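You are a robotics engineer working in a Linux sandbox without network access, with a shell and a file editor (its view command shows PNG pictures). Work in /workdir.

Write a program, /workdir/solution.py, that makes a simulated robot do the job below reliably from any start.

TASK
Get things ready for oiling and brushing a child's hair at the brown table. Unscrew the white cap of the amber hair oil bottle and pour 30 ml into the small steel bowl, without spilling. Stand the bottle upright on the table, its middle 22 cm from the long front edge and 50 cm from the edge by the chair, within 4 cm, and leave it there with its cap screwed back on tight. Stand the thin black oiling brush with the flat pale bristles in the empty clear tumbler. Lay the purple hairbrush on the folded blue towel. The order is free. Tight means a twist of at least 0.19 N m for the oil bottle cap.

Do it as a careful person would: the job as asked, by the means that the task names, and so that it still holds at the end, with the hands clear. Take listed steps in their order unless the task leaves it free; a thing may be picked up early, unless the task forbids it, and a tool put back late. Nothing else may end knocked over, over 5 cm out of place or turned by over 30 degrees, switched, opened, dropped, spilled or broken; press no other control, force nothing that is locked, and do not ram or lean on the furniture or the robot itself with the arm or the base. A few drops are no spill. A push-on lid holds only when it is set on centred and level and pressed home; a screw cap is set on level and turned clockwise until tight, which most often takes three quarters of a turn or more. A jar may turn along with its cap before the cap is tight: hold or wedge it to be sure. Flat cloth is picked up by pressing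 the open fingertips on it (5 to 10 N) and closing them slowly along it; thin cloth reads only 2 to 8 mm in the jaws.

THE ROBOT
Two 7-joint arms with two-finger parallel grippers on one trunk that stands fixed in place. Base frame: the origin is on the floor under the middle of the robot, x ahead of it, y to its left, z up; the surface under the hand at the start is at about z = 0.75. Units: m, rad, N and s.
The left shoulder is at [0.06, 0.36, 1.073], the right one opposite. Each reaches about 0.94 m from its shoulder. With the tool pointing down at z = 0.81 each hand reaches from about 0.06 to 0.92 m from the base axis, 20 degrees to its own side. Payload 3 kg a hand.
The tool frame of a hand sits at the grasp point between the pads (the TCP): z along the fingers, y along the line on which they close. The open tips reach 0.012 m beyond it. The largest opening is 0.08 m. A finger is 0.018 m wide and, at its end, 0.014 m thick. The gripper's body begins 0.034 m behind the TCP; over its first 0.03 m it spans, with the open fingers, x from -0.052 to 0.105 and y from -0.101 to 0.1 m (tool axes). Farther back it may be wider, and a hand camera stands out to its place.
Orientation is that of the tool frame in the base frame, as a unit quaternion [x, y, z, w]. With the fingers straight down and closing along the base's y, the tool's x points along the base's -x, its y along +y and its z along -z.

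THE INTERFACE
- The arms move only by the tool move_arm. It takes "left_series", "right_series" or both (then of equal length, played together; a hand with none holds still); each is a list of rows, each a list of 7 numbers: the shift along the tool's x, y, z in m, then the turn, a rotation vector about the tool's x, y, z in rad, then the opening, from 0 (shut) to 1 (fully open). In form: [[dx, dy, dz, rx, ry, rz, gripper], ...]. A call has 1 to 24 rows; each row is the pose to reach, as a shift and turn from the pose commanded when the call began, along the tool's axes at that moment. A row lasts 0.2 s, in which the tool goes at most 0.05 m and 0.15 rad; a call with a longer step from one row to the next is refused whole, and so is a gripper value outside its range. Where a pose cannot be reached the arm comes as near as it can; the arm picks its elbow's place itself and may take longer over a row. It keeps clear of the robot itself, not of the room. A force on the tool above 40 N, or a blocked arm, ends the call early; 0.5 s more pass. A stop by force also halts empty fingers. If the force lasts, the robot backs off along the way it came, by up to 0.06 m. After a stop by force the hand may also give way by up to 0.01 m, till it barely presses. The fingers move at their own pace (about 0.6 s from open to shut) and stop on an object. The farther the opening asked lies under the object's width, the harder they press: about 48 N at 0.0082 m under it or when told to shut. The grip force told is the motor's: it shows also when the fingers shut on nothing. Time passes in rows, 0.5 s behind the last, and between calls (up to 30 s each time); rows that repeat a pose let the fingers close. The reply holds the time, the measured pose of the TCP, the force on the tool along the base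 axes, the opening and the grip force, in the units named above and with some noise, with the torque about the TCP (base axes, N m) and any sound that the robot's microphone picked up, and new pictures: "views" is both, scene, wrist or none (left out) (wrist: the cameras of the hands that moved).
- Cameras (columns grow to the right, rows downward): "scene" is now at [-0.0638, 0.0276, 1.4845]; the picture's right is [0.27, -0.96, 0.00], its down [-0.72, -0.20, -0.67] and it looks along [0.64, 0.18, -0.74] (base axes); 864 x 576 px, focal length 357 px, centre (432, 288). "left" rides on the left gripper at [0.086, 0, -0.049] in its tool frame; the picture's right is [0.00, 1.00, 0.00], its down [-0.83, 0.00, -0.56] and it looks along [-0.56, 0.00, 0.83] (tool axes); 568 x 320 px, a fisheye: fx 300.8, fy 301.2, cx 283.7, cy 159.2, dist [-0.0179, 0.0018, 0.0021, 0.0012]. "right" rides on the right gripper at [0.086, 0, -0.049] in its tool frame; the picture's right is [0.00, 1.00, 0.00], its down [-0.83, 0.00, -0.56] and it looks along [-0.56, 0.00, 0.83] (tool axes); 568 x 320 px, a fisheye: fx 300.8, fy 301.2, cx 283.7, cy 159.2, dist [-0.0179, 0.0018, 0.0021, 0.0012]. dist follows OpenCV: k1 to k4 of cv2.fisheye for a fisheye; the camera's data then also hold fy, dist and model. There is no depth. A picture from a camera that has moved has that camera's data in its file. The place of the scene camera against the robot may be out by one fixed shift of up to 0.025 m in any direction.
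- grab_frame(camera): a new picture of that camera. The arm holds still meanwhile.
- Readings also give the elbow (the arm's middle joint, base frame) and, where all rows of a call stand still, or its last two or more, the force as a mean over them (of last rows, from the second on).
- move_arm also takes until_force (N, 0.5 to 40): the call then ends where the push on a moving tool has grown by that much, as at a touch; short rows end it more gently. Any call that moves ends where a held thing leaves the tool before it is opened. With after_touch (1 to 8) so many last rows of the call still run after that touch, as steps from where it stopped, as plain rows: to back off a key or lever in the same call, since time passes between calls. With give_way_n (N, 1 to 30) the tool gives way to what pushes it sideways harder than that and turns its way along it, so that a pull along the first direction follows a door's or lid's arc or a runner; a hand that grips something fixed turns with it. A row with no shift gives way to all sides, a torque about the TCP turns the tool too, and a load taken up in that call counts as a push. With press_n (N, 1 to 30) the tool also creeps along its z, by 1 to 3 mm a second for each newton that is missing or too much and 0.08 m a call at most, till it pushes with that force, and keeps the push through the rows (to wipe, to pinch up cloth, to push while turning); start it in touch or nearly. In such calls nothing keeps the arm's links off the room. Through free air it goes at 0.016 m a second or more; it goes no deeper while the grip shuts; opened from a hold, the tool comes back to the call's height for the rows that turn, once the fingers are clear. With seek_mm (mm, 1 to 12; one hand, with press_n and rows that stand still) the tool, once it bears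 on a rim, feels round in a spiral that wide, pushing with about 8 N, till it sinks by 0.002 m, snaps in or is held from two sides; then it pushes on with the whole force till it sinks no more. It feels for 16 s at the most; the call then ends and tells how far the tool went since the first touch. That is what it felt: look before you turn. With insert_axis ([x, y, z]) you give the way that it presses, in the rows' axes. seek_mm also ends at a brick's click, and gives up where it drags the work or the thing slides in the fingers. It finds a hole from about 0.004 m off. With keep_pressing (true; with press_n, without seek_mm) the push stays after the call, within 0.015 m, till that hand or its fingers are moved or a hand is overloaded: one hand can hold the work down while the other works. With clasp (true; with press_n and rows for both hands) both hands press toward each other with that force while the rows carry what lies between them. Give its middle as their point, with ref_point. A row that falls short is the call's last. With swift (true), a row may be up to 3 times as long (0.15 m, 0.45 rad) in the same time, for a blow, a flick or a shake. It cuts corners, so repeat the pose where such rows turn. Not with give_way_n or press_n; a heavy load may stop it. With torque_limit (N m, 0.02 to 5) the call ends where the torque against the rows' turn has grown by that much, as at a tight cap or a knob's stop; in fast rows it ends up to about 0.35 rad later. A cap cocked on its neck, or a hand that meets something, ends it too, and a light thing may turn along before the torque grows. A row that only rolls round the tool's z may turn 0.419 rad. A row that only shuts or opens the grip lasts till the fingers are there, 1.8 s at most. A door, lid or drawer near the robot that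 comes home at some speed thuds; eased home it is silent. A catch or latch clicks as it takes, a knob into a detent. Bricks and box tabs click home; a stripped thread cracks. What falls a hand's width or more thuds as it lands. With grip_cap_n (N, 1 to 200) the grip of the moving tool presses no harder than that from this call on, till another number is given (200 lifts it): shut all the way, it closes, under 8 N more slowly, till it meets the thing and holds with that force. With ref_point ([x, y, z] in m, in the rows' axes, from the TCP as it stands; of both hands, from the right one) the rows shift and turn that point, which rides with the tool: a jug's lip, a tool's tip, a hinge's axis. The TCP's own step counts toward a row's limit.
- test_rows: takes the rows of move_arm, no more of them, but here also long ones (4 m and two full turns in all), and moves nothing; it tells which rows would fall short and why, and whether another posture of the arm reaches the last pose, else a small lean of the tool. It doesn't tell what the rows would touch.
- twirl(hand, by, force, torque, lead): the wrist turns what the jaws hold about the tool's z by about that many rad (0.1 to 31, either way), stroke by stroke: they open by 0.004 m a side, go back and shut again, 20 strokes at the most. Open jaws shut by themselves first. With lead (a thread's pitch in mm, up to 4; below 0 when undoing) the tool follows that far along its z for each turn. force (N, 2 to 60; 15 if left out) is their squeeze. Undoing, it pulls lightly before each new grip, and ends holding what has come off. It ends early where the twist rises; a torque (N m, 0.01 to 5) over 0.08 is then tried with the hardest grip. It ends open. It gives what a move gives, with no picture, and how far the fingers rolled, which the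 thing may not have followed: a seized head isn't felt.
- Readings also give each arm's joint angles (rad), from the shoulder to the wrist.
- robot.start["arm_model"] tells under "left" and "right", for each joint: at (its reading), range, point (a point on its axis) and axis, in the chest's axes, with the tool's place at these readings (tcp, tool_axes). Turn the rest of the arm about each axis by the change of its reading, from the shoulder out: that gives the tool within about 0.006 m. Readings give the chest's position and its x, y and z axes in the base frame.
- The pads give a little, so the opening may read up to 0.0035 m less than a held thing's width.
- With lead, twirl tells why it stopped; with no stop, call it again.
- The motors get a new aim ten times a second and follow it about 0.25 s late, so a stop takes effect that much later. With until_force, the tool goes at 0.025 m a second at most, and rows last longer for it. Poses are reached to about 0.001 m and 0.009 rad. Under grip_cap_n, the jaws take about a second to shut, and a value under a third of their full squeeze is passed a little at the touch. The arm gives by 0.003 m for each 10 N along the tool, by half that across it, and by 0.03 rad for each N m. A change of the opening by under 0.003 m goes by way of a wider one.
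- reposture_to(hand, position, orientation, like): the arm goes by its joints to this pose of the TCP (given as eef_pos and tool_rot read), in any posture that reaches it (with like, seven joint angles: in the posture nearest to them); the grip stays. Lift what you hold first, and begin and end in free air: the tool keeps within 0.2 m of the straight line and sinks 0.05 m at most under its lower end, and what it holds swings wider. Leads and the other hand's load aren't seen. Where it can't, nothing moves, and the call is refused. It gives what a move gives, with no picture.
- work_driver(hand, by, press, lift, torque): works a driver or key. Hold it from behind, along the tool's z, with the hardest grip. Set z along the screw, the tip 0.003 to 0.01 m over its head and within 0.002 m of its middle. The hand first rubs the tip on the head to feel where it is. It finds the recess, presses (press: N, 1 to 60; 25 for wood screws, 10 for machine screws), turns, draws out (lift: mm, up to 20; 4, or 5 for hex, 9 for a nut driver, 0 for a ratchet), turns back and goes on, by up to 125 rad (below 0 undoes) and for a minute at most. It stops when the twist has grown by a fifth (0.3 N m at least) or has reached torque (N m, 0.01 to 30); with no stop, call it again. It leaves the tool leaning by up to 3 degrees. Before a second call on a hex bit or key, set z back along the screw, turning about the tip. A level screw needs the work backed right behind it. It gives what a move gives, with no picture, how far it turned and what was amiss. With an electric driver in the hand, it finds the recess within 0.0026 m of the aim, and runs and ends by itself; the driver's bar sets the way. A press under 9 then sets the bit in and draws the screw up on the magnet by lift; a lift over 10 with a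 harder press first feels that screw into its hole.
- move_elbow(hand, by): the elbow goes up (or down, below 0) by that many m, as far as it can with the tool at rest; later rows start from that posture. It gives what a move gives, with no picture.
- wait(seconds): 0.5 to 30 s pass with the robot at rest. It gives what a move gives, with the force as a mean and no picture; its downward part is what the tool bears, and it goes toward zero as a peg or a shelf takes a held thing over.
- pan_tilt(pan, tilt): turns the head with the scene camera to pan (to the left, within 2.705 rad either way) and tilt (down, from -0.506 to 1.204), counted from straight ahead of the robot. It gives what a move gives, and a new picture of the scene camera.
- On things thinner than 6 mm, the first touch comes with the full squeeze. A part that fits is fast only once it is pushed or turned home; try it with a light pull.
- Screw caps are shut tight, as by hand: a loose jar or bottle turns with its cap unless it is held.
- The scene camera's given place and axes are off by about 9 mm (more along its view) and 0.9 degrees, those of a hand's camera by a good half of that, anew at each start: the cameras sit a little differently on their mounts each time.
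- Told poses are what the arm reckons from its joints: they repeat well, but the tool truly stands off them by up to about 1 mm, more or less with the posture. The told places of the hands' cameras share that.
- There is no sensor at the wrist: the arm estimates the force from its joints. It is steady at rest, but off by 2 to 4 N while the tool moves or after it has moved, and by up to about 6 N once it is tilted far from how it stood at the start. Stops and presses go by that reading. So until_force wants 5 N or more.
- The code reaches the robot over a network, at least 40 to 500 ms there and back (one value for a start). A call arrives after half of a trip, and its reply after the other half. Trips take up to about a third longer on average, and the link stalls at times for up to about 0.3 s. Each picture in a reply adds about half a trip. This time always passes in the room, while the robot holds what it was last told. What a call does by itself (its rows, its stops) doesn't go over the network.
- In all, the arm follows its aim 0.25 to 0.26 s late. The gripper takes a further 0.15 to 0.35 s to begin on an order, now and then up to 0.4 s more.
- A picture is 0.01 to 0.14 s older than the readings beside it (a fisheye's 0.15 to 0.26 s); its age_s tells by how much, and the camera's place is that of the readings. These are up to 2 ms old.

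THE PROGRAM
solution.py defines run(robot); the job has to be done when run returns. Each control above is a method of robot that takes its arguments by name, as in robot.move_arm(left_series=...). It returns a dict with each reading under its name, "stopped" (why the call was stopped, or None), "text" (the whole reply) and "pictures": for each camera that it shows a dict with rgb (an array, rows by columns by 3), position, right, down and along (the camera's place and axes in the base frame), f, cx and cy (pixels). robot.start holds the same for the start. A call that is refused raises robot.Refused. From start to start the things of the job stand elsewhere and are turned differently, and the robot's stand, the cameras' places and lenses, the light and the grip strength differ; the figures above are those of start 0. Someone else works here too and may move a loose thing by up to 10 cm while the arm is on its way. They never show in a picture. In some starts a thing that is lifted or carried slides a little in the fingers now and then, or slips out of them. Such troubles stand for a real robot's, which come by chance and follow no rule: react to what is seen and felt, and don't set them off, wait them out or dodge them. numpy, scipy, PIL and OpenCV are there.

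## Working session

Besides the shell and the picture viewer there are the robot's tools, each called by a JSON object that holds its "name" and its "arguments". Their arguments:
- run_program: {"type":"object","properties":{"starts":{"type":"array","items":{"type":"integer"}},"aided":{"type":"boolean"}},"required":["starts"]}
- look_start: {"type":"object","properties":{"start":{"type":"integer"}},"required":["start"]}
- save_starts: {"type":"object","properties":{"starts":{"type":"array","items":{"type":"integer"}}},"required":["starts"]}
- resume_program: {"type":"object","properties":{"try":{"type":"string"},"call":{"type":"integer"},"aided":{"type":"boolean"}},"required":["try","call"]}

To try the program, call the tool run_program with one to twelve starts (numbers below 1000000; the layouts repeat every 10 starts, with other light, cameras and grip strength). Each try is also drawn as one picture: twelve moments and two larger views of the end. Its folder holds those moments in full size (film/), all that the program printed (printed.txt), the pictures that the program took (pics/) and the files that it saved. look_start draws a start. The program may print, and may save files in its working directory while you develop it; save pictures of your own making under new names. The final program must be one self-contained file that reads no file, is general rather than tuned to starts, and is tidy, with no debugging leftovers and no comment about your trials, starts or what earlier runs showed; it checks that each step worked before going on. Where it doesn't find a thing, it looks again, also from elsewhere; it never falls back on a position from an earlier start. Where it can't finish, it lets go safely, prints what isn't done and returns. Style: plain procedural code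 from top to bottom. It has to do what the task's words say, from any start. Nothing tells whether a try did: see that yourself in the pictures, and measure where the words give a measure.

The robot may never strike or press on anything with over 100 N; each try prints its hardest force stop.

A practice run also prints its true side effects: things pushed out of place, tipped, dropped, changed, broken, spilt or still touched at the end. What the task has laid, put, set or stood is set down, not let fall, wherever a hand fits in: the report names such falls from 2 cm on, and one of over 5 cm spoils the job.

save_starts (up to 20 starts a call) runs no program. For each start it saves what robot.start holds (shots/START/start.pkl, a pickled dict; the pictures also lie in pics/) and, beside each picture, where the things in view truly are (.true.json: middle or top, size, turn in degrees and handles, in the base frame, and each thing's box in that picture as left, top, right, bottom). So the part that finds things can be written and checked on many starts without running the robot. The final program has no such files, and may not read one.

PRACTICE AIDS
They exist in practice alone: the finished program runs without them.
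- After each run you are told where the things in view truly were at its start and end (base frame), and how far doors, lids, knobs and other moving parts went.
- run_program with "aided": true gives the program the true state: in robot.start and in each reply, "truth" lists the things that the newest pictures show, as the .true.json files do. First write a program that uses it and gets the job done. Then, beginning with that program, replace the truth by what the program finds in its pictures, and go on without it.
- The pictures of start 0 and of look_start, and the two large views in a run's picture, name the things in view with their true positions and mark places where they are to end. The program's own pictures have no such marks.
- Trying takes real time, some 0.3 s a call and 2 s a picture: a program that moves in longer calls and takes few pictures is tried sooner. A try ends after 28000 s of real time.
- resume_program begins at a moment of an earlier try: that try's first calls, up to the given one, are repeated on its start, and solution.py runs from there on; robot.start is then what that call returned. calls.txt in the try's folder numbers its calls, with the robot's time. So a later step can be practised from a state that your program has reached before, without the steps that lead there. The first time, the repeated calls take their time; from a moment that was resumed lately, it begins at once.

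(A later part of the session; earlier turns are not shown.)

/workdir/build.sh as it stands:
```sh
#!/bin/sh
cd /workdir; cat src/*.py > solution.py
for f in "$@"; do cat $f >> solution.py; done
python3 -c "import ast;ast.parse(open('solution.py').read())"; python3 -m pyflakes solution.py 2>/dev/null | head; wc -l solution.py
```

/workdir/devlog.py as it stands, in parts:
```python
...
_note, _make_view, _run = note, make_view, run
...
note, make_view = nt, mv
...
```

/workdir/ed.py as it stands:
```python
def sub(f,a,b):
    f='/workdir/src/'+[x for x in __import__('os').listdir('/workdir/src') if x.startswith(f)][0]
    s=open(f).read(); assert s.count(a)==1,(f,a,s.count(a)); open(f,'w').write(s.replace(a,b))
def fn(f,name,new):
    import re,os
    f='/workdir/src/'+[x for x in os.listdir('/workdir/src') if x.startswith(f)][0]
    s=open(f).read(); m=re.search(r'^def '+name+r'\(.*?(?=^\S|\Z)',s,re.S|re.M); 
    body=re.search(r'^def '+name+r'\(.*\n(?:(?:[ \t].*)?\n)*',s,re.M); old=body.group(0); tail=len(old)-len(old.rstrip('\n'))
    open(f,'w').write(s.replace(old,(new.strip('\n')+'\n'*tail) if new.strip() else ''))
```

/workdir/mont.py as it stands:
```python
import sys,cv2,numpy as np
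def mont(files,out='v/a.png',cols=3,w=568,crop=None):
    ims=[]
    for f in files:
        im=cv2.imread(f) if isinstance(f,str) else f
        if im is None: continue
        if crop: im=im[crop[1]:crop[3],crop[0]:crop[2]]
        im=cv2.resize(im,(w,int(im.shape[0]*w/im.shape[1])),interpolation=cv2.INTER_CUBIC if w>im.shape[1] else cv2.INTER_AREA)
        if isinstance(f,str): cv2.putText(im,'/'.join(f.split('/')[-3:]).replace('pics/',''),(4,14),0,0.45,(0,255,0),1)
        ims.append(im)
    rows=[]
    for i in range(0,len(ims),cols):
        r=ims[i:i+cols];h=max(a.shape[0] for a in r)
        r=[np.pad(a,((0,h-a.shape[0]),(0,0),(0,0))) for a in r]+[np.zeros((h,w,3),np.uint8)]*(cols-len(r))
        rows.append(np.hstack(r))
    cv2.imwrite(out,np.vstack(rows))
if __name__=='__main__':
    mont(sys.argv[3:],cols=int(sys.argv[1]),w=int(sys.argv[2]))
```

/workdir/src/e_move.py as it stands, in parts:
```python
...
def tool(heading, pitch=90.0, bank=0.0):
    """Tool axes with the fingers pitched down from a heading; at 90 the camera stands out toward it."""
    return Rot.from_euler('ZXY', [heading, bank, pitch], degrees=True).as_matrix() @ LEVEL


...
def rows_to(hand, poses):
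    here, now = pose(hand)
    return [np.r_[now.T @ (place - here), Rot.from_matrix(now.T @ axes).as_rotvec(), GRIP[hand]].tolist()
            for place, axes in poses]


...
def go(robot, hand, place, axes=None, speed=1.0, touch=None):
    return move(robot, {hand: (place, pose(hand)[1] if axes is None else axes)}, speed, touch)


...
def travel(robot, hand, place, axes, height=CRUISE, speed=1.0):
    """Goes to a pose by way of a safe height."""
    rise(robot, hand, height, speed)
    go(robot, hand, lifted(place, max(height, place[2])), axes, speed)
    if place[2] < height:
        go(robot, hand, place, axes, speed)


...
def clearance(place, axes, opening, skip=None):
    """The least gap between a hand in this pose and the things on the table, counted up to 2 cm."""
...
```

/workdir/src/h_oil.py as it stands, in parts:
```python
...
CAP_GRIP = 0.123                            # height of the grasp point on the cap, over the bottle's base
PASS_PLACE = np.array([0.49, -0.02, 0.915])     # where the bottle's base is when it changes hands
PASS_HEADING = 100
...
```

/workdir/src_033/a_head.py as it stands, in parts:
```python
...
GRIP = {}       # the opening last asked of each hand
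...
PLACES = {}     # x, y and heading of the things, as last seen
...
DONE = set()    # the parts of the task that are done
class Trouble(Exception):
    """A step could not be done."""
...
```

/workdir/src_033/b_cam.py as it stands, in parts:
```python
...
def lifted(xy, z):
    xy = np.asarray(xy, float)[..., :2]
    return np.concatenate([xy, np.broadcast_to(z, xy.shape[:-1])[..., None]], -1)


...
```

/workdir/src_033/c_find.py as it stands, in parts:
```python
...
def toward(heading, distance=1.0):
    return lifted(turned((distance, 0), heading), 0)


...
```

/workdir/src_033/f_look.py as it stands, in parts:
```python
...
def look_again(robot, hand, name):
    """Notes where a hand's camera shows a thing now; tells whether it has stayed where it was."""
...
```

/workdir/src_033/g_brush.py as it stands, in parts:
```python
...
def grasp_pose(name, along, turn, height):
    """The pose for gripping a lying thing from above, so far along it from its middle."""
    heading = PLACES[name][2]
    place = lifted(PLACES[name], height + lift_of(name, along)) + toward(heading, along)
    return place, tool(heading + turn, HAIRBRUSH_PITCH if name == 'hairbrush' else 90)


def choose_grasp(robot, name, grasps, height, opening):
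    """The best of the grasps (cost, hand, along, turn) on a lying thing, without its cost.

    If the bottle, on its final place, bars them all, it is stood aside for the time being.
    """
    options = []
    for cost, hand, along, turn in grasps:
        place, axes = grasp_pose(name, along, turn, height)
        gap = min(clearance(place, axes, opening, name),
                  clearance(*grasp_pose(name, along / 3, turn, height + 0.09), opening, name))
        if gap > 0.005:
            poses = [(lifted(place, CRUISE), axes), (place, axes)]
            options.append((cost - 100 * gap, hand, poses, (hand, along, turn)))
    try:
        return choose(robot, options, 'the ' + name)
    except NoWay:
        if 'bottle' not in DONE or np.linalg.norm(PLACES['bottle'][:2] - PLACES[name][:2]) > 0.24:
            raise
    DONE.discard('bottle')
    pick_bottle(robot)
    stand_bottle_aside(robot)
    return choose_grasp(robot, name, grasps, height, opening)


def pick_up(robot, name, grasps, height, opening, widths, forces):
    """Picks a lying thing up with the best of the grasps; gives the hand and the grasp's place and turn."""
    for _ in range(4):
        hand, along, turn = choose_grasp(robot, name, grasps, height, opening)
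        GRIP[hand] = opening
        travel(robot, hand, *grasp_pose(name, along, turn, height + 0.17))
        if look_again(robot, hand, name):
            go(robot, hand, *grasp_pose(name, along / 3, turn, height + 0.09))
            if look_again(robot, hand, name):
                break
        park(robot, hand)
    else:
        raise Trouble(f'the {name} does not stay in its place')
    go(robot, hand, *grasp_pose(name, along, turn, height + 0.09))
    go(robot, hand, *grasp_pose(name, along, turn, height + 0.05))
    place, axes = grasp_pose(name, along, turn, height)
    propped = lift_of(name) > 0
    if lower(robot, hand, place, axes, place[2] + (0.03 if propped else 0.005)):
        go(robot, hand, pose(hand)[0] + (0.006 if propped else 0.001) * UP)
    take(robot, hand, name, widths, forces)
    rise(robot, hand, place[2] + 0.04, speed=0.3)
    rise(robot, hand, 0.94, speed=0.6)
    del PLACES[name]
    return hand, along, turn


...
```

View /workdir/runs/034_start53/film.png

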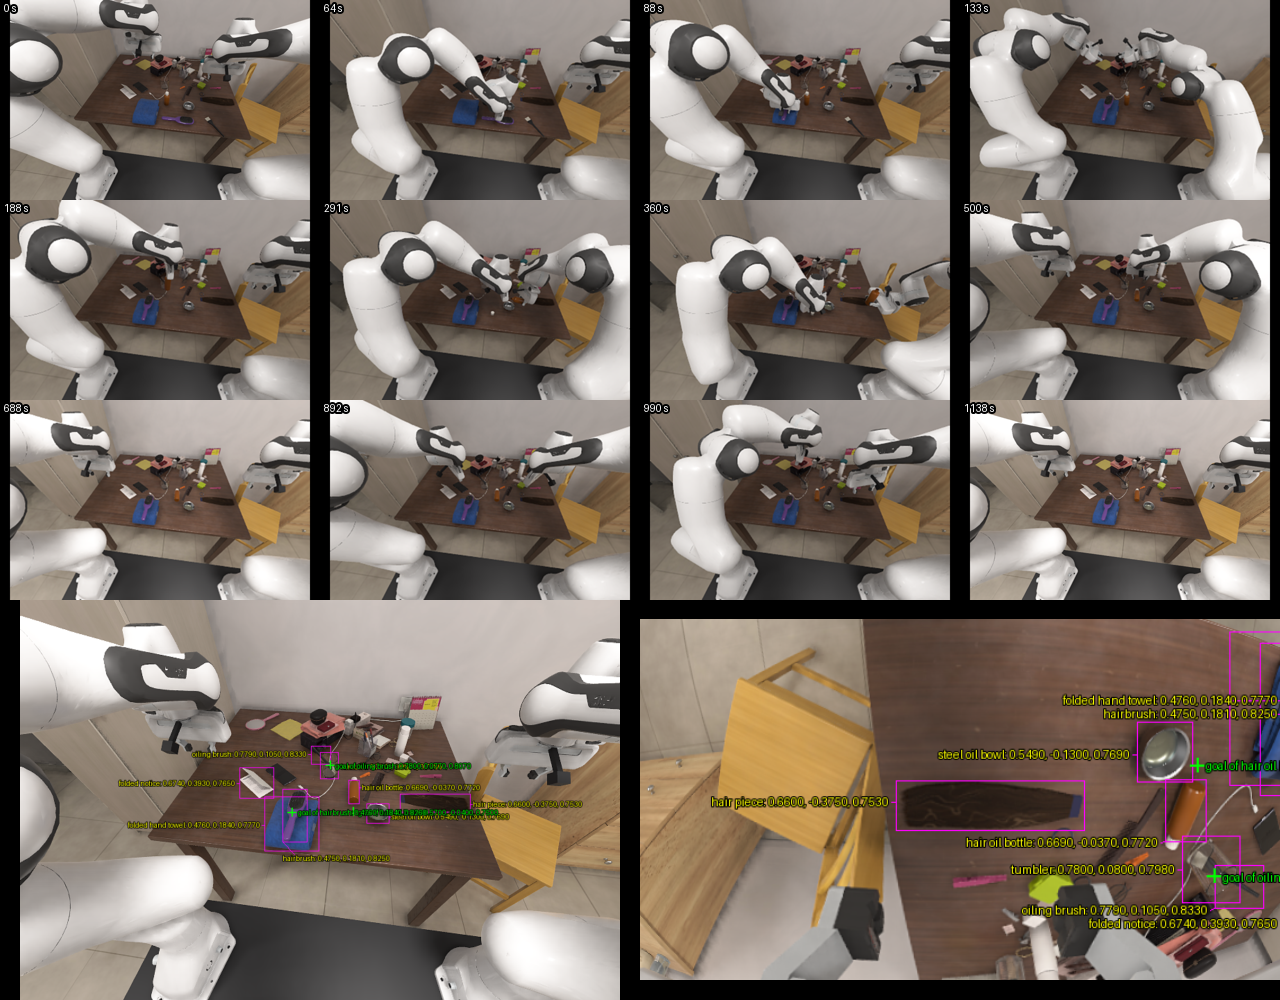

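```bash
cd /workdir && cat show.py dev.py && python3 show.py 034_start53 2 90 91 92 93
```

```text
from dev import *
d=sys.argv[1] if '/' in sys.argv[1] else glob.glob('runs/'+sys.argv[1]+'*')[0]; L=load(d); cols=int(sys.argv[2]); ims=[]
for a in sys.argv[3:]:
    for i in (range(int(a.split('-')[0]),int(a.split('-')[1])+1) if '-' in a else [int(a)]):
        v=views([L[i]])[0]; im=bgr(v['rgb']); cv2.putText(im,'%d %s'%(i,v['tag'][:30]),(4,14),0,0.5,(0,255,0),1); ims.append(im)
mont(ims,cols=cols,w=min(568,1500//cols))
import pickle, time, sys, glob, os
from mont import mont
for f in sorted(glob.glob('/workdir/src/[a-d]_*.py')): exec(compile(open(f).read(),f,'exec'))
np.set_printoptions(precision=4,suppress=True,linewidth=200)
def zero(): MOUNT.update(left=np.zeros(6),right=np.zeros(6))
zero()
OLD=['runs/006_start0']+[f'runs/007_start{s}' for s in range(1,10)]
def load(d): return pickle.load(open(d+'/log.pkl','rb'))
def views(L,*tags):
    out=[]
    for l in L:
        if l['tag'] in tags or not tags:
            for c,p in l['pics'].items():
                if c=='scene': continue
                v=make_view(c,dict(p,rgb=cv2.imdecode(np.frombuffer(p['rgb'],np.uint8),1)),l['now']); v['tag']=l['tag']; v['truth']=l.get('all'); v['now']=l['now']; out.append(v)
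    return out
def cal(d,L=None):
    f=d+'/mount.npy'; zero()
    if not os.path.exists(f): calibrate(views((L or load(d))[:10])); np.save(f,np.array([MOUNT[h] for h in HANDS]))
    MOUNT.update(zip(HANDS,np.load(f)))
def bgr(a): return np.ascontiguousarray(np.clip(a[...,::-1],0,255).astype(np.uint8))
def dots(im,px,col=(0,255,0),k=1):
    for p in np.reshape(px,(-1,2)): cv2.circle(im,(int(round(((p[0]+.5)*k-.5)*8)),int(round(((p[1]+.5)*k-.5)*8))),8,col,-1,cv2.LINE_AA,3)
```

View /workdir/v/a.png

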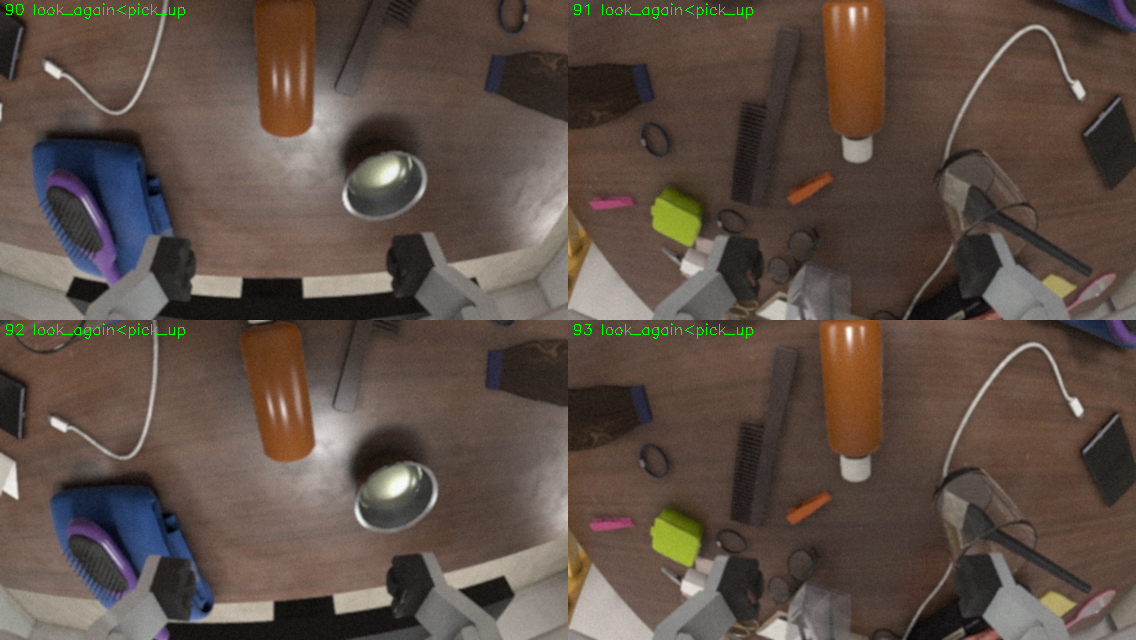

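```bash
cd /workdir && python3 - <<'E'
from ed import *
sub('g', '''def choose_grasp(robot, name, grasps, height, opening):''', '''def look_poses(name, along, turn, height):
    """The high and the low pose from which a hand looks at a lying thing; a bottle's cap has to be in view."""
    high, low = (0.03, 0.02) if name == 'fallen bottle' else (along, along / 3)
    return grasp_pose(name, high, turn, height + 0.17), grasp_pose(name, low, turn, height + 0.09)


def choose_grasp(robot, name, grasps, height, opening):''')
sub('g', """                  clearance(*grasp_pose(name, along / 3, turn, height + 0.09), opening, name))
""", """                  clearance(*look_poses(name, along, turn, height)[1], opening, name))
""")
sub('g', """        travel(robot, hand, *grasp_pose(name, along, turn, height + 0.17))
        if look_again(robot, hand, name):
            go(robot, hand, *grasp_pose(name, along / 3, turn, height + 0.09))
""", """        travel(robot, hand, *look_poses(name, along, turn, height)[0])
        if look_again(robot, hand, name):
            go(robot, hand, *look_poses(name, along, turn, height)[1])
""")
E
awk '$2>455 && $2<468' runs/034_start53/calls.txt
cat > x11.py <<'E'
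def experiment(robot):
    DONE.update(('hairbrush', 'towel', 'oiling brush', 'tumbler', 'oil', 'bowl'))
    PLACES.update({'towel': np.array([0.476, 0.184, -2.]), 'hairbrush': np.array([0.475, 0.181, -2.]), 'tumbler': np.array([0.78, 0.08, 0.]),
                   'standing brush': np.array([0.78, 0.08, 92.]), 'bowl': np.array([0.549, -0.13, 0.])})
    _run(robot)
E
./build.sh devlog.py x11.py
```

```text
282 455.1 s move_arm
283 456.3 s reposture_to
284 456.4 s test_rows
285 457.8 s move_arm
286 458.6 s move_arm
287 458.7 s test_rows
288 459.5 s move_arm
289 460.3 s reposture_to
290 462.2 s move_arm
291 462.3 s test_rows
292 465.2 s move_arm
293 466.3 s reposture_to
294 467.9 s move_arm
1798 solution.py
```

{"name": "resume_program", "arguments": {"try": "034_start53", "call": 293}}

```text
start 53: the program ran to its end; ended at 595 s after 66 calls; force stops 0; side effects: none; picture: runs/035_start53/film.png
truly, at the start (base frame, m): hair oil bottle middle [0.576, 0.044, 0.811], turned 103.0 degrees; steel oil bowl middle [0.549, -0.13, 0.769], turned 165.0 degrees; table front strip top [0.478, 0.09, 0.75], turned -90.0 degrees; oiling brush middle [0.409, -0.309, 0.754], turned 35.0 degrees; tumbler middle [0.78, 0.08, 0.798], turned -133.0 degrees; hairbrush middle [0.431, -0.05, 0.77], turned -90.0 degrees; folded hand towel middle [0.476, 0.184, 0.777], turned -2.0 degrees; oil bottle cap middle [0.576, 0.044, 0.869], turned 103.0 degrees; hair piece middle [0.66, -0.375, 0.753], its own corners [[0.641, -0.235, 0.753], [0.621, -0.475, 0.753], [0.693, -0.515, 0.753], [0.679, -0.235, 0.753]], 100% lying open; hair band middle [0.725, -0.253, 0.752]; dressing comb middle [0.72, -0.128, 0.752], turned -20.0 degrees; charging plug middle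 [0.674, 0.195, 0.753], turned 141.0 degrees; pin box lid middle [0.828, -0.258, 0.774], turned to -0.0 degrees (shut 0.0, open 115.0); pin box middle [0.828, -0.257, 0.76], turned -34.0 degrees; orange hair clip jaw middle [0.789, -0.087, 0.758], turned to -0.0 degrees (shut 0.0, open 26.0); phone middle [0.746, 0.302, 0.754], turned 141.0 degrees
truly, at the end (base frame, m): hair oil bottle middle [0.572, -0.038, 0.811], turned -152.0 degrees; steel oil bowl middle [0.549, -0.13, 0.769], turned 165.0 degrees; table front strip top [0.478, 0.09, 0.75], turned -90.0 degrees; oiling brush middle [0.779, 0.105, 0.833], turned -88.0 degrees; tumbler middle [0.78, 0.08, 0.798], turned -133.0 degrees; hairbrush middle [0.475, 0.181, 0.825], turned -2.0 degrees; folded hand towel middle [0.476, 0.184, 0.777], turned -2.0 degrees; folded notice middle [0.674, 0.393, 0.765], its own corners [[0.59, 0.358, 0.75], [0.61, 0.342, 0.807], [0.711, 0.466, 0.807], [0.691, 0.482, 0.75]], 53% lying open; hair piece middle [0.66, -0.375, 0.753], its own corners [[0.641, -0.235, 0.753], [0.621, -0.475, 0.753], [0.693, -0.515, 0.753], [0.679, -0.235, 0.753]], 100% lying open
truly, parts that move: pin box lid turns from 0 (shut) to 115 (open) degrees: -0 at the start, -0 to -0 on the way, -0 at the end; orange hair clip jaw turns from 0 (shut) to 26 (open) degrees: -0 at the start, -0 to -0 on the way, -0 at the end; section clip jaw turns from 0 (shut) to 26 (open) degrees: -0 at the start, -0 to -0 on the way, -0 at the end; card wallet flap turns from 0 (shut) to 170 (open) degrees: -0 at the start, -0 to -0 on the way, -0 at the end; radio tuning knob turns from 0 (shut) to 270 (open) degrees: 0 at the start, 0 to 0 on the way, 0 at the end; trinket box lid turns from 0 (shut) to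 105 (open) degrees: -0 at the start, -0 to -0 on the way, -0 at the end; sticker booklet cover turns from 0 (shut) to 180 (open) degrees: -0 at the start, -0 to -0 on the way, -0 at the end; radio volume knob turns from 0 (shut) to 270 (open) degrees: 0 at the start, 0 to 0 on the way, 0 at the end
All done.
```

```bash
cd /workdir && cat > x12.py <<'E'
_stand, dropped = stand_bottle, []
def stand_bottle(robot, near):
    if not dropped:
        dropped.append(1)
        rng = np.random.default_rng(int(abs(robot.start['left_eef_pos'][0] + robot.start['right_eef_pos'][1]) * 1e4))
        end = lifted(near[:2] + rng.uniform(-.03, .03, 2), PASS_PLACE[2] + CAP_GRIP)
        way = toward(rng.uniform(-120, 120), 0.06)
        go(robot, 'left', end - way, tool(PASS_HEADING), speed=0.5)
        rows = rows_to('left', [(end - way + k * way / 4, tool(PASS_HEADING)) for k in range(1, 7)])
        for r in rows[1:]: r[6] = 0.7
        GRIP['left'] = 0.7
        note(robot.move_arm(left_series=rows))
        raise Trouble('test drop')
    return _stand(robot, near)
def experiment(robot):
    DONE.add('oil')
    _run(robot)
E
./build.sh devlog.py x12.py
```

```text
1810 solution.py
```

{"name": "run_program", "arguments": {"starts": [1,3,4,6,7,8,9], "aided": true}}

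```text
start 1: the program ran to its end; ended at 290 s after 154 calls; force stops 0; side effects: none; picture: runs/036_start1/film.png
truly, at the start (base frame, m): hair oil bottle middle [0.511, -0.009, 0.811], turned -91.0 degrees; steel oil bowl middle [0.499, -0.317, 0.769], turned 163.0 degrees; table front strip top [0.428, 0.14, 0.75], turned -90.0 degrees; oiling brush middle [0.377, -0.275, 0.754], turned 94.0 degrees; tumbler middle [0.707, 0.116, 0.799], turned 169.0 degrees; hairbrush middle [0.363, 0.013, 0.77], turned 91.0 degrees; folded hand towel middle [0.402, 0.295, 0.777], turned 103.0 degrees; oil bottle cap middle [0.511, -0.009, 0.869], turned -91.0 degrees; charging plug middle [0.624, 0.245, 0.753], turned 141.0 degrees; hair piece middle [0.61, -0.325, 0.753], its own corners [[0.591, -0.185, 0.753], [0.571, -0.425, 0.753], [0.643, -0.465, 0.753], [0.629, -0.185, 0.753]], 100% lying open; phone middle [0.696, 0.352, 0.754], turned 141.0 degrees; folded notice middle [0.624, 0.443, 0.765], its own corners [[0.54, 0.408, 0.75], [0.56, 0.392, 0.807], [0.661, 0.516, 0.807], [0.641, 0.532, 0.75]], 53% lying open; hair band middle [0.675, -0.203, 0.752]
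truly, at the end (base frame, m): hair oil bottle middle [0.52, 0.014, 0.811], turned -90.0 degrees; steel oil bowl middle [0.499, -0.317, 0.769], turned 163.0 degrees; table front strip top [0.428, 0.14, 0.75], turned -90.0 degrees; oiling brush middle [0.704, 0.142, 0.833], turned -86.0 degrees; tumbler middle [0.707, 0.116, 0.799], turned 169.0 degrees; hairbrush middle [0.409, 0.282, 0.825], turned 104.0 degrees; folded hand towel middle [0.402, 0.295, 0.777], turned 103.0 degrees; folded notice middle [0.624, 0.443, 0.765], its own corners [[0.54, 0.408, 0.75], [0.56, 0.392, 0.807], [0.661, 0.516, 0.807], [0.641, 0.532, 0.75]], 53% lying open; hair piece middle [0.61, -0.325, 0.753], its own corners [[0.591, -0.185, 0.753], [0.571, -0.425, 0.753], [0.643, -0.465, 0.753], [0.629, -0.185, 0.753]], 100% lying open; charging plug middle [0.624, 0.245, 0.753], turned 141.0 degrees; phone middle [0.696, 0.352, 0.754], turned 141.0 degrees
truly, parts that move: pin box lid turns from 0 (shut) to 115 (open) degrees: -0 at the start, -0 to -0 on the way, -0 at the end; section clip jaw turns from 0 (shut) to 26 (open) degrees: -0 at the start, -0 to -0 on the way, -0 at the end; card wallet flap turns from 0 (shut) to 170 (open) degrees: -0 at the start, -0 to -0 on the way, -0 at the end; orange hair clip jaw turns from 0 (shut) to 26 (open) degrees: -0 at the start, -0 to -0 on the way, -0 at the end; trinket box lid turns from 0 (shut) to 105 (open) degrees: -0 at the start, -0 to -0 on the way, -0 at the end; radio tuning knob turns from 0 (shut) to 270 (open) degrees: 0 at the start, 0 to 0 on the way, 0 at the end; radio volume knob turns from 0 (shut) to 270 (open) degrees: 0 at the start, 0 to 0 on the way, 0 at the end
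All done.

start 3: the program ran to its end; ended at 350 s after 173 calls; force stops 0; side effects: none; picture: runs/036_start3/film.png
truly, at the start (base frame, m): hair oil bottle middle [0.576, 0.044, 0.811], turned 103.0 degrees; steel oil bowl middle [0.549, -0.13, 0.769], turned 165.0 degrees; table front strip top [0.478, 0.09, 0.75], turned -90.0 degrees; oiling brush middle [0.409, -0.309, 0.754], turned 35.0 degrees; tumbler middle [0.78, 0.08, 0.798], turned -133.0 degrees; hairbrush middle [0.431, -0.05, 0.77], turned -90.0 degrees; folded hand towel middle [0.476, 0.184, 0.777], turned -2.0 degrees; oil bottle cap middle [0.576, 0.044, 0.869], turned 103.0 degrees; hair piece middle [0.66, -0.375, 0.753], its own corners [[0.641, -0.235, 0.753], [0.621, -0.475, 0.753], [0.693, -0.515, 0.753], [0.679, -0.235, 0.753]], 100% lying open; charging plug middle [0.674, 0.195, 0.753], turned 141.0 degrees; hair band middle [0.725, -0.253, 0.752]; pin box lid middle [0.828, -0.258, 0.774], turned to -0.0 degrees (shut 0.0, open 115.0); talc bottle cap middle [0.972, -0.253, 0.889], turned -36.0 degrees; phone middle [0.746, 0.302, 0.754], turned 141.0 degrees; folded notice middle [0.674, 0.393, 0.765], its own corners [[0.59, 0.358, 0.75], [0.61, 0.342, 0.807], [0.711, 0.466, 0.807], [0.691, 0.482, 0.75]], 53% lying open; pin box middle [0.828, -0.257, 0.76], turned -34.0 degrees
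truly, at the end (base frame, m): hair oil bottle middle [0.568, -0.038, 0.811], turned 18.0 degrees; steel oil bowl middle [0.549, -0.13, 0.769], turned 165.0 degrees; table front strip top [0.478, 0.09, 0.75], turned -90.0 degrees; oiling brush middle [0.78, 0.105, 0.833], turned -91.0 degrees; tumbler middle [0.779, 0.08, 0.798], turned -134.0 degrees; hairbrush middle [0.472, 0.189, 0.825], turned 5.0 degrees; folded hand towel middle [0.476, 0.184, 0.777], turned -2.0 degrees; folded notice middle [0.674, 0.393, 0.765], its own corners [[0.59, 0.358, 0.75], [0.61, 0.342, 0.807], [0.711, 0.466, 0.807], [0.691, 0.482, 0.75]], 53% lying open; hair piece middle [0.66, -0.375, 0.753], its own corners [[0.641, -0.235, 0.753], [0.621, -0.475, 0.753], [0.693, -0.515, 0.753], [0.679, -0.235, 0.753]], 100% lying open
truly, parts that move: pin box lid turns from 0 (shut) to 115 (open) degrees: -0 at the start, -0 to -0 on the way, -0 at the end; orange hair clip jaw turns from 0 (shut) to 26 (open) degrees: -0 at the start, -0 to -0 on the way, -0 at the end; section clip jaw turns from 0 (shut) to 26 (open) degrees: -0 at the start, -0 to -0 on the way, -0 at the end; card wallet flap turns from 0 (shut) to 170 (open) degrees: -0 at the start, -0 to -0 on the way, -0 at the end; radio tuning knob turns from 0 (shut) to 270 (open) degrees: 0 at the start, 0 to 0 on the way, 0 at the end; trinket box lid turns from 0 (shut) to 105 (open) degrees: -0 at the start, -0 to -0 on the way, -0 at the end; sticker booklet cover turns from 0 (shut) to 180 (open) degrees: -0 at the start, -0 to -0 on the way, -0 at the end; radio volume knob turns from 0 (shut) to 270 (open) degrees: 0 at the start, 0 to 0 on the way, 0 at the end
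All done.

start 4: the program ran to its end; ended at 420 s after 213 calls; force stops 0; side effects: none; picture: runs/036_start4/film.png
truly, at the start (base frame, m): hair oil bottle middle [0.507, 0.04, 0.811], turned 70.0 degrees; steel oil bowl middle [0.506, -0.086, 0.769], turned -77.0 degrees; table front strip top [0.428, 0.19, 0.75], turned -90.0 degrees; oiling brush middle [0.407, -0.222, 0.754], turned 80.0 degrees; tumbler middle [0.803, 0.098, 0.796], turned -66.0 degrees; hairbrush middle [0.39, 0.043, 0.77], turned 92.0 degrees; folded hand towel middle [0.44, 0.33, 0.777], turned -90.0 degrees; oil bottle cap middle [0.507, 0.04, 0.869], turned 70.0 degrees; hair piece middle [0.61, -0.275, 0.753], its own corners [[0.591, -0.135, 0.753], [0.571, -0.375, 0.753], [0.643, -0.415, 0.753], [0.629, -0.135, 0.753]], 100% lying open; hair band middle [0.675, -0.153, 0.752]; pin box lid middle [0.778, -0.158, 0.774], turned to -0.0 degrees (shut 0.0, open 115.0); section clip jaw middle [0.77, -0.29, 0.758], turned to -0.0 degrees (shut 0.0, open 26.0); section clip middle [0.77, -0.285, 0.751], turned -86.0 degrees; talc bottle cap middle [0.922, -0.153, 0.889], turned -36.0 degrees; pin box middle [0.778, -0.157, 0.76], turned -34.0 degrees; charging plug middle [0.624, 0.295, 0.753], turned 141.0 degrees
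truly, at the end (base frame, m): hair oil bottle middle [0.519, 0.063, 0.811], turned 155.0 degrees; steel oil bowl middle [0.506, -0.086, 0.769], turned -77.0 degrees; table front strip top [0.428, 0.19, 0.75], turned -90.0 degrees; oiling brush middle [0.809, 0.076, 0.832], turned 104.0 degrees; tumbler middle [0.803, 0.098, 0.796], turned -66.0 degrees; hairbrush middle [0.444, 0.322, 0.825], turned 91.0 degrees; folded hand towel middle [0.44, 0.33, 0.777], turned -90.0 degrees; folded notice middle [0.624, 0.493, 0.765], its own corners [[0.54, 0.458, 0.75], [0.56, 0.442, 0.807], [0.661, 0.566, 0.807], [0.641, 0.582, 0.75]], 53% lying open; hair piece middle [0.61, -0.275, 0.753], its own corners [[0.591, -0.135, 0.753], [0.571, -0.375, 0.753], [0.643, -0.415, 0.753], [0.629, -0.135, 0.753]], 100% lying open; charging plug middle [0.624, 0.295, 0.753], turned 141.0 degrees; phone middle [0.696, 0.402, 0.754], turned 141.0 degrees; oil bottle cap middle [0.519, 0.063, 0.869], turned 155.0 degrees
truly, parts that move: pin box lid turns from 0 (shut) to 115 (open) degrees: -0 at the start, -0 to -0 on the way, -0 at the end; section clip jaw turns from 0 (shut) to 26 (open) degrees: -0 at the start, -0 to -0 on the way, -0 at the end; card wallet flap turns from 0 (shut) to 170 (open) degrees: -0 at the start, -0 to -0 on the way, -0 at the end; orange hair clip jaw turns from 0 (shut) to 26 (open) degrees: -0 at the start, -0 to -0 on the way, -0 at the end; right arm of the glasses turns from 0 (shut) to 78 (open) degrees: -0 at the start, -0 to -0 on the way, -0 at the end; left arm of the glasses turns from 0 (shut) to 78 (open) degrees: -0 at the start, -0 to -0 on the way, -0 at the end; trinket box lid turns from 0 (shut) to 105 (open) degrees: -0 at the start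, -0 to -0 on the way, -0 at the end
All done.

start 6: the program ran to its end; ended at 308 s after 205 calls; force stops 0; side effects: none; picture: runs/036_start6/film.png
truly, at the start (base frame, m): hair oil bottle middle [0.492, 0.088, 0.811], turned 151.0 degrees; steel oil bowl middle [0.507, -0.214, 0.769], turned -78.0 degrees; table front strip top [0.478, 0.14, 0.75], turned -90.0 degrees; oiling brush middle [0.512, -0.378, 0.754], turned -9.0 degrees; tumbler middle [0.808, 0.182, 0.796], turned -58.0 degrees; hairbrush middle [0.385, -0.143, 0.77], turned -86.0 degrees; folded hand towel middle [0.458, 0.314, 0.777], turned -108.0 degrees; oil bottle cap middle [0.492, 0.088, 0.869], turned 151.0 degrees; hair piece middle [0.66, -0.325, 0.753], its own corners [[0.641, -0.185, 0.753], [0.621, -0.425, 0.753], [0.693, -0.465, 0.753], [0.679, -0.185, 0.753]], 100% lying open; charging plug middle [0.674, 0.245, 0.753], turned 141.0 degrees; hair band middle [0.725, -0.202, 0.752]; folded notice middle [0.673, 0.444, 0.765], its own corners [[0.59, 0.408, 0.75], [0.61, 0.392, 0.807], [0.711, 0.516, 0.807], [0.691, 0.533, 0.75]], 53% lying open; phone middle [0.746, 0.353, 0.754], turned 141.0 degrees
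truly, at the end (base frame, m): hair oil bottle middle [0.568, 0.011, 0.811], turned 151.0 degrees; steel oil bowl middle [0.507, -0.214, 0.769], turned -78.0 degrees; table front strip top [0.478, 0.14, 0.75], turned -90.0 degrees; oiling brush middle [0.814, 0.16, 0.832], turned 102.0 degrees; tumbler middle [0.808, 0.182, 0.796], turned -57.0 degrees; hairbrush middle [0.459, 0.322, 0.825], turned -107.0 degrees; folded hand towel middle [0.458, 0.314, 0.777], turned -108.0 degrees; folded notice middle [0.673, 0.444, 0.765], its own corners [[0.59, 0.408, 0.75], [0.61, 0.392, 0.807], [0.711, 0.516, 0.807], [0.691, 0.533, 0.75]], 53% lying open; hair piece middle [0.66, -0.325, 0.753], its own corners [[0.641, -0.185, 0.753], [0.621, -0.425, 0.753], [0.693, -0.465, 0.753], [0.679, -0.185, 0.753]], 100% lying open; charging plug middle [0.674, 0.245, 0.753], turned 141.0 degrees
truly, parts that move: pin box lid turns from 0 (shut) to 115 (open) degrees: -0 at the start, -0 to -0 on the way, -0 at the end; section clip jaw turns from 0 (shut) to 26 (open) degrees: -0 at the start, -0 to -0 on the way, -0 at the end; orange hair clip jaw turns from 0 (shut) to 26 (open) degrees: -0 at the start, -0 to -0 on the way, -0 at the end; card wallet flap turns from 0 (shut) to 170 (open) degrees: -0 at the start, -0 to -0 on the way, -0 at the end; right arm of the glasses turns from 0 (shut) to 78 (open) degrees: -0 at the start, -0 to -0 on the way, -0 at the end; trinket box lid turns from 0 (shut) to 105 (open) degrees: -0 at the start, -0 to -0 on the way, -0 at the end; sticker booklet cover turns from 0 (shut) to 180 (open) degrees: -0 at the start, -0 to -0 on the way, -0 at the end; radio tuning knob turns from 0 (shut) to 270 (open) degrees: 0 at the start, 0 to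 0 on the way, 0 at the end
All done.

start 7: the program ran to its end; ended at 549 s after 301 calls; force stops 0; side effects: none; picture: runs/036_start7/film.png
truly, at the start (base frame, m): hair oil bottle middle [0.511, -0.007, 0.811], turned -112.0 degrees; steel oil bowl middle [0.36, -0.246, 0.769], turned -2.0 degrees; table front strip top [0.428, 0.09, 0.75], turned -90.0 degrees; oiling brush middle [0.45, -0.352, 0.754], turned 90.0 degrees; tumbler middle [0.67, 0.103, 0.796], turned -100.0 degrees; hairbrush middle [0.381, -0.05, 0.77], turned -90.0 degrees; folded hand towel middle [0.391, 0.3, 0.777], turned 3.0 degrees; oil bottle cap middle [0.511, -0.007, 0.869], turned -112.0 degrees; charging plug middle [0.624, 0.195, 0.753], turned 141.0 degrees; hair piece middle [0.61, -0.375, 0.753], its own corners [[0.591, -0.235, 0.753], [0.571, -0.475, 0.753], [0.643, -0.515, 0.753], [0.629, -0.235, 0.753]], 100% lying open; hair band middle [0.675, -0.253, 0.752]; phone middle [0.696, 0.302, 0.754], turned 141.0 degrees; dressing comb middle [0.67, -0.128, 0.752], turned -20.0 degrees; folded notice middle [0.624, 0.393, 0.765], its own corners [[0.54, 0.358, 0.75], [0.56, 0.342, 0.807], [0.661, 0.466, 0.807], [0.641, 0.482, 0.75]], 53% lying open; pin box lid middle [0.778, -0.258, 0.774], turned to -0.0 degrees (shut 0.0, open 115.0); charging cable middle [0.801, 0.077, 0.762]
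truly, at the end (base frame, m): hair oil bottle middle [0.522, -0.036, 0.811], turned -180.0 degrees; steel oil bowl middle [0.36, -0.246, 0.769], turned -2.0 degrees; table front strip top [0.428, 0.09, 0.75], turned -90.0 degrees; oiling brush middle [0.668, 0.126, 0.832], turned -85.0 degrees; tumbler middle [0.67, 0.103, 0.796], turned -100.0 degrees; hairbrush middle [0.399, 0.294, 0.825], turned 1.0 degrees; folded hand towel middle [0.391, 0.3, 0.777], turned 3.0 degrees; folded notice middle [0.624, 0.393, 0.765], its own corners [[0.54, 0.358, 0.75], [0.56, 0.342, 0.807], [0.661, 0.466, 0.807], [0.641, 0.482, 0.75]], 53% lying open; hair piece middle [0.61, -0.375, 0.753], its own corners [[0.591, -0.235, 0.753], [0.571, -0.475, 0.753], [0.643, -0.515, 0.753], [0.629, -0.235, 0.753]], 100% lying open; phone middle [0.696, 0.302, 0.754], turned 141.0 degrees; hair band middle [0.675, -0.253, 0.752]; charging plug middle [0.624, 0.195, 0.753], turned 141.0 degrees
truly, parts that move: pin box lid turns from 0 (shut) to 115 (open) degrees: -0 at the start, -0 to -0 on the way, -0 at the end; orange hair clip jaw turns from 0 (shut) to 26 (open) degrees: -0 at the start, -0 to -0 on the way, -0 at the end; section clip jaw turns from 0 (shut) to 26 (open) degrees: -0 at the start, -0 to -0 on the way, -0 at the end; card wallet flap turns from 0 (shut) to 170 (open) degrees: -0 at the start, -0 to -0 on the way, -0 at the end; trinket box lid turns from 0 (shut) to 105 (open) degrees: -0 at the start, -0 to -0 on the way, -0 at the end; radio tuning knob turns from 0 (shut) to 270 (open) degrees: 0 at the start, 0 to 0 on the way, 0 at the end; radio volume knob turns from 0 (shut) to 270 (open) degrees: 0 at the start, 0 to 0 on the way, 0 at the end; sticker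 booklet cover turns from 0 (shut) to 180 (open) degrees: -0 at the start, -0 to -0 on the way, -0 at the end
All done.

start 8: the program ran to its end; ended at 261 s after 153 calls; force stops 0; side effects: none; picture: runs/036_start8/film.png
truly, at the start (base frame, m): hair oil bottle middle [0.537, -0.007, 0.811], turned -4.0 degrees; steel oil bowl middle [0.331, -0.27, 0.769], turned 73.0 degrees; table front strip top [0.428, 0.14, 0.75], turned -90.0 degrees; oiling brush middle [0.498, -0.328, 0.754], turned 67.0 degrees; tumbler middle [0.716, 0.161, 0.796], turned 5.0 degrees; hairbrush middle [0.384, -0.011, 0.77], turned -77.0 degrees; folded hand towel middle [0.402, 0.279, 0.777], turned 66.0 degrees; oil bottle cap middle [0.537, -0.007, 0.869], turned -4.0 degrees; charging plug middle [0.624, 0.245, 0.753], turned 141.0 degrees; phone middle [0.696, 0.352, 0.754], turned 141.0 degrees; folded notice middle [0.624, 0.443, 0.765], its own corners [[0.54, 0.408, 0.75], [0.56, 0.392, 0.807], [0.661, 0.516, 0.807], [0.641, 0.532, 0.75]], 53% lying open; hair piece middle [0.61, -0.325, 0.753], its own corners [[0.591, -0.185, 0.753], [0.571, -0.425, 0.753], [0.643, -0.465, 0.753], [0.629, -0.185, 0.753]], 100% lying open; charging cable middle [0.801, 0.127, 0.762]; section clip jaw middle [0.77, -0.34, 0.758], turned to -0.0 degrees (shut 0.0, open 26.0); hair band middle [0.675, -0.203, 0.752]; talc bottle cap middle [0.922, -0.203, 0.889], turned -36.0 degrees
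truly, at the end (base frame, m): hair oil bottle middle [0.521, 0.012, 0.811], turned -3.0 degrees; steel oil bowl middle [0.331, -0.27, 0.769], turned 73.0 degrees; table front strip top [0.428, 0.14, 0.75], turned -90.0 degrees; oiling brush middle [0.712, 0.183, 0.832], turned -79.0 degrees; tumbler middle [0.716, 0.161, 0.796], turned 5.0 degrees; hairbrush middle [0.408, 0.279, 0.825], turned -112.0 degrees; folded hand towel middle [0.402, 0.279, 0.777], turned 66.0 degrees; folded notice middle [0.624, 0.443, 0.765], its own corners [[0.54, 0.408, 0.75], [0.56, 0.392, 0.807], [0.661, 0.516, 0.807], [0.641, 0.532, 0.75]], 53% lying open; hair piece middle [0.61, -0.325, 0.753], its own corners [[0.591, -0.185, 0.753], [0.571, -0.425, 0.753], [0.643, -0.465, 0.753], [0.629, -0.185, 0.753]], 100% lying open; charging plug middle [0.624, 0.245, 0.753], turned 141.0 degrees; phone middle [0.696, 0.352, 0.754], turned 141.0 degrees
truly, parts that move: section clip jaw turns from 0 (shut) to 26 (open) degrees: -0 at the start, -0 to -0 on the way, -0 at the end; pin box lid turns from 0 (shut) to 115 (open) degrees: -0 at the start, -0 to -0 on the way, -0 at the end; card wallet flap turns from 0 (shut) to 170 (open) degrees: -0 at the start, -0 to -0 on the way, -0 at the end; orange hair clip jaw turns from 0 (shut) to 26 (open) degrees: -0 at the start, -0 to -0 on the way, -0 at the end; trinket box lid turns from 0 (shut) to 105 (open) degrees: -0 at the start, -0 to -0 on the way, -0 at the end; radio tuning knob turns from 0 (shut) to 270 (open) degrees: 0 at the start, 0 to 0 on the way, 0 at the end; radio volume knob turns from 0 (shut) to 270 (open) degrees: 0 at the start, 0 to 0 on the way, 0 at the end; sticker booklet cover turns from 0 (shut) to 180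 (open) degrees: -0 at the start, -0 to -0 on the way, -0 at the end
All done.

start 9: the program ran to its end; ended at 330 s after 153 calls; force stops 0; side effects: none; picture: runs/036_start9/film.png
truly, at the start (base frame, m): hair oil bottle middle [0.581, 0.13, 0.811], turned -36.0 degrees; steel oil bowl middle [0.53, -0.07, 0.769], turned -90.0 degrees; table front strip top [0.478, 0.19, 0.75], turned -90.0 degrees; oiling brush middle [0.41, -0.18, 0.754], turned -177.0 degrees; tumbler middle [0.699, 0.231, 0.796], turned 17.0 degrees; hairbrush middle [0.392, 0.032, 0.77], turned 81.0 degrees; folded hand towel middle [0.49, 0.33, 0.777], turned -90.0 degrees; oil bottle cap middle [0.581, 0.13, 0.869], turned -36.0 degrees; folded notice middle [0.674, 0.493, 0.765], its own corners [[0.59, 0.458, 0.75], [0.61, 0.442, 0.807], [0.711, 0.566, 0.807], [0.691, 0.582, 0.75]], 53% lying open; charging plug middle [0.674, 0.295, 0.753], turned 141.0 degrees; phone middle [0.746, 0.402, 0.754], turned 141.0 degrees; hair band middle [0.725, -0.153, 0.752]; dressing comb middle [0.72, -0.028, 0.752], turned -20.0 degrees; hair piece middle [0.66, -0.275, 0.753], its own corners [[0.641, -0.135, 0.753], [0.621, -0.375, 0.753], [0.693, -0.415, 0.753], [0.679, -0.135, 0.753]], 100% lying open; pin box lid middle [0.828, -0.158, 0.774], turned to -0.0 degrees (shut 0.0, open 115.0); orange hair clip jaw middle [0.789, 0.013, 0.758], turned to -0.0 degrees (shut 0.0, open 26.0)
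truly, at the end (base frame, m): hair oil bottle middle [0.568, 0.062, 0.811], turned -35.0 degrees; steel oil bowl middle [0.53, -0.07, 0.769], turned -90.0 degrees; table front strip top [0.478, 0.19, 0.75], turned -90.0 degrees; oiling brush middle [0.708, 0.21, 0.832], turned 113.0 degrees; tumbler middle [0.699, 0.231, 0.796], turned 17.0 degrees; hairbrush middle [0.487, 0.318, 0.825], turned 92.0 degrees; folded hand towel middle [0.49, 0.33, 0.777], turned -90.0 degrees; folded notice middle [0.674, 0.493, 0.765], its own corners [[0.59, 0.458, 0.75], [0.61, 0.442, 0.807], [0.711, 0.566, 0.807], [0.691, 0.582, 0.75]], 53% lying open; hair piece middle [0.66, -0.275, 0.753], its own corners [[0.641, -0.135, 0.753], [0.621, -0.375, 0.753], [0.693, -0.415, 0.753], [0.679, -0.135, 0.753]], 100% lying open; charging plug middle [0.674, 0.295, 0.753], turned 141.0 degrees; oil bottle cap middle [0.568, 0.062, 0.869], turned -35.0 degrees
truly, parts that move: pin box lid turns from 0 (shut) to 115 (open) degrees: -0 at the start, -0 to -0 on the way, -0 at the end; orange hair clip jaw turns from 0 (shut) to 26 (open) degrees: -0 at the start, -0 to -0 on the way, -0 at the end; section clip jaw turns from 0 (shut) to 26 (open) degrees: -0 at the start, -0 to -0 on the way, -0 at the end; card wallet flap turns from 0 (shut) to 170 (open) degrees: -0 at the start, -0 to -0 on the way, -0 at the end; radio tuning knob turns from 0 (shut) to 270 (open) degrees: 0 at the start, 0 to 0 on the way, 0 at the end; radio volume knob turns from 0 (shut) to 270 (open) degrees: 0 at the start, 0 to 0 on the way, 0 at the end; right arm of the glasses turns from 0 (shut) to 78 (open) degrees: -0 at the start, -0 to -0 on the way, -0 at the end
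All done.
```

```bash
cd /workdir && for s in 1 3 4 6 7 8 9; do echo "== $s"; awk '/test drop/{f=1} f' runs/036_start$s/dev.txt | grep -E 'bottle|Trouble|END' | grep -v 'fit_round\|TROUBLE\|choose\|lower\|STOP' | sed 's/<genexpr><//; s/  */ /g' | cut -c1-130 | head -24; done
```

```text
== 1
 198.6 PRINT Trouble: test drop
 237.3 #34 match find bottle [0.47 0. 0. ] 0.79 err [-1. 0.] 90 
 247.3 #35 match look_again bottle [0.471 0.002 0. ] 0.99 err [0. 2.] 90 
 249.5 #36 match look_again bottle [0.471 0.003 0. ] 0.83 err [0. 3.] 90 
 283.1 #39 match look_again bottle [0.519 0.017 0. ] 0.96 err [-1. 3.] 90 
 289.8 END {'cameras', 'oiling brush', 'cap', 'tumbler', 'bottle', 'oil', 'towel', 'hairbrush'}
== 3
 209.7 PRINT Trouble: test drop
 250.0 #34 match find bottle [ 0.523 -0.078 0. ] 0.49 err [ 82. -19.] -94 
 250.0 #34 match find fallen bottle [ 0.443 -0.059 182.6667] 0.77 cpu 2.3
 261.7 #35 match look_again fallen bottle [ 0.444 -0.064 177.3333] 0.78 
 264.3 #36 match look_again fallen bottle [ 0.442 -0.06 185.3333] 0.78 
 342.5 #39 match look_again bottle [ 0.567 -0.035 0. ] 0.87 err [-1. 3.] -18 
 349.7 END {'cameras', 'oiling brush', 'hairbrush', 'bottle', 'tumbler', 'oil', 'towel', 'cap'}
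== 4
 268.2 PRINT Trouble: test drop
 308.2 #37 match find bottle [0.611 0.069 0. ] 0.53 err [-20. 19.] -104 
 308.2 #37 match find fallen bottle [ 0.631 0.051 12. ] 0.90 cpu 2.2
 323.5 #38 match look_again fallen bottle [ 0.628 0.049 12. ] 0.91 
 326.3 #39 match look_again fallen bottle [ 0.63 0.051 12. ] 0.79 
 413.6 #42 match look_again bottle [0.519 0.065 0. ] 1.13 err [0. 2.] -155 
 419.6 END {'oiling brush', 'bottle', 'tumbler', 'oil', 'cap', 'hairbrush', 'cameras', 'towel'}
== 6
 228.7 PRINT Trouble: test drop
 261.4 #37 match find bottle [ 0.562 -0.012 0. ] 1.02 err [ 1. -1.] -151 
 271.3 #38 match look_again bottle [ 0.56 -0.01 0. ] 1.10 err [-1. 1.] -151 
 273.1 #39 match look_again bottle [ 0.561 -0.008 0. ] 0.94 err [-0. 3.] -151 
 303.5 #42 match look_again bottle [0.567 0.013 0. ] 1.05 err [-1. 2.] -151 
 308.1 END {'tumbler', 'oiling brush', 'cap', 'oil', 'bottle', 'hairbrush', 'towel', 'cameras'}
== 7
 215.8 PRINT Trouble: test drop
 252.2 #41 match find bottle [0.572 0.003 0. ] 0.67 err [62. 34.] 88 
 271.3 #42 match look_again bottle [ 0.547 -0.004 0. ] 0.69 err [37. 27.] 88 
 273.2 #43 match look_again bottle [0.541 0.002 0. ] 0.67 err [31. 33.] 88 
 275.2 #44 match look_again bottle [0.535 0.014 0. ] 0.63 err [25. 45.] 88 
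 283.1 PRINT Trouble: the top of the bottle is not to be made out
 319.7 #56 match find bottle [ 0.504 -0.092 0. ] 0.50 err [ -6. -61.] 88 
 319.7 #56 match find fallen bottle [ 0.512 -0.031 181.3333] 0.85 cpu 2.2
 339.5 #57 match look_again fallen bottle [ 0.512 -0.032 181.3333] 0.91 
 341.8 #58 match look_again fallen bottle [ 0.513 -0.032 181.3333] 0.93 
 413.0 #61 match look_again bottle [ 0.522 -0.032 0. ] 1.00 err [0. 3.] -180 
 423.4 #62 match look_again bottle [ 0.523 -0.032 0. ] 1.01 err [1. 3.] -180 
 425.3 #63 match look_again bottle [ 0.523 -0.032 0. ] 0.92 err [1. 3.] -180 
 459.0 #66 match look_again bottle [ 0.661 -0.054 0. ] 1.03 err [0. 2.] -180 
 508.8 #72 match look_again bottle [ 0.661 -0.054 0. ] 1.03 err [0. 2.] -180 
 510.8 #73 match look_again bottle [ 0.66 -0.052 0. ] 0.91 err [-1. 4.] -180 
 543.7 #76 match look_again bottle [ 0.522 -0.034 0. ] 1.01 err [0. 2.] -180 
 548.8 END {'cap', 'hairbrush', 'towel', 'oil', 'tumbler', 'oiling brush', 'bottle', 'cameras'}
== 8
 182.6 PRINT Trouble: test drop
 217.5 #34 match find bottle [0.514 0.006 0. ] 0.78 err [ 0. -1.] 4 
 225.6 #35 match look_again bottle [0.513 0.01 0. ] 0.99 err [-1. 3.] 4 
 227.4 #36 match look_again bottle [0.514 0.01 0. ] 0.80 err [0. 3.] 4 
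 256.2 #39 match look_again bottle [0.52 0.016 0. ] 0.91 err [-1. 4.] 3 
 260.9 END {'cap', 'bottle', 'oiling brush', 'cameras', 'oil', 'hairbrush', 'towel', 'tumbler'}
== 9
 228.4 PRINT Trouble: test drop
 272.0 #34 match find bottle [0.527 0.061 0. ] 0.90 err [ 1. -1.] 35 
 282.0 #35 match look_again bottle [0.526 0.064 0. ] 1.04 err [-0. 2.] 35 
 284.7 #36 match look_again bottle [0.526 0.066 0. ] 0.83 err [-0. 4.] 35 
 323.4 #39 match look_again bottle [0.567 0.065 0. ] 0.99 err [-1. 3.] 35 
 329.9 END {'oil', 'bottle', 'hairbrush', 'oiling brush', 'tumbler', 'cameras', 'cap', 'towel'}
```

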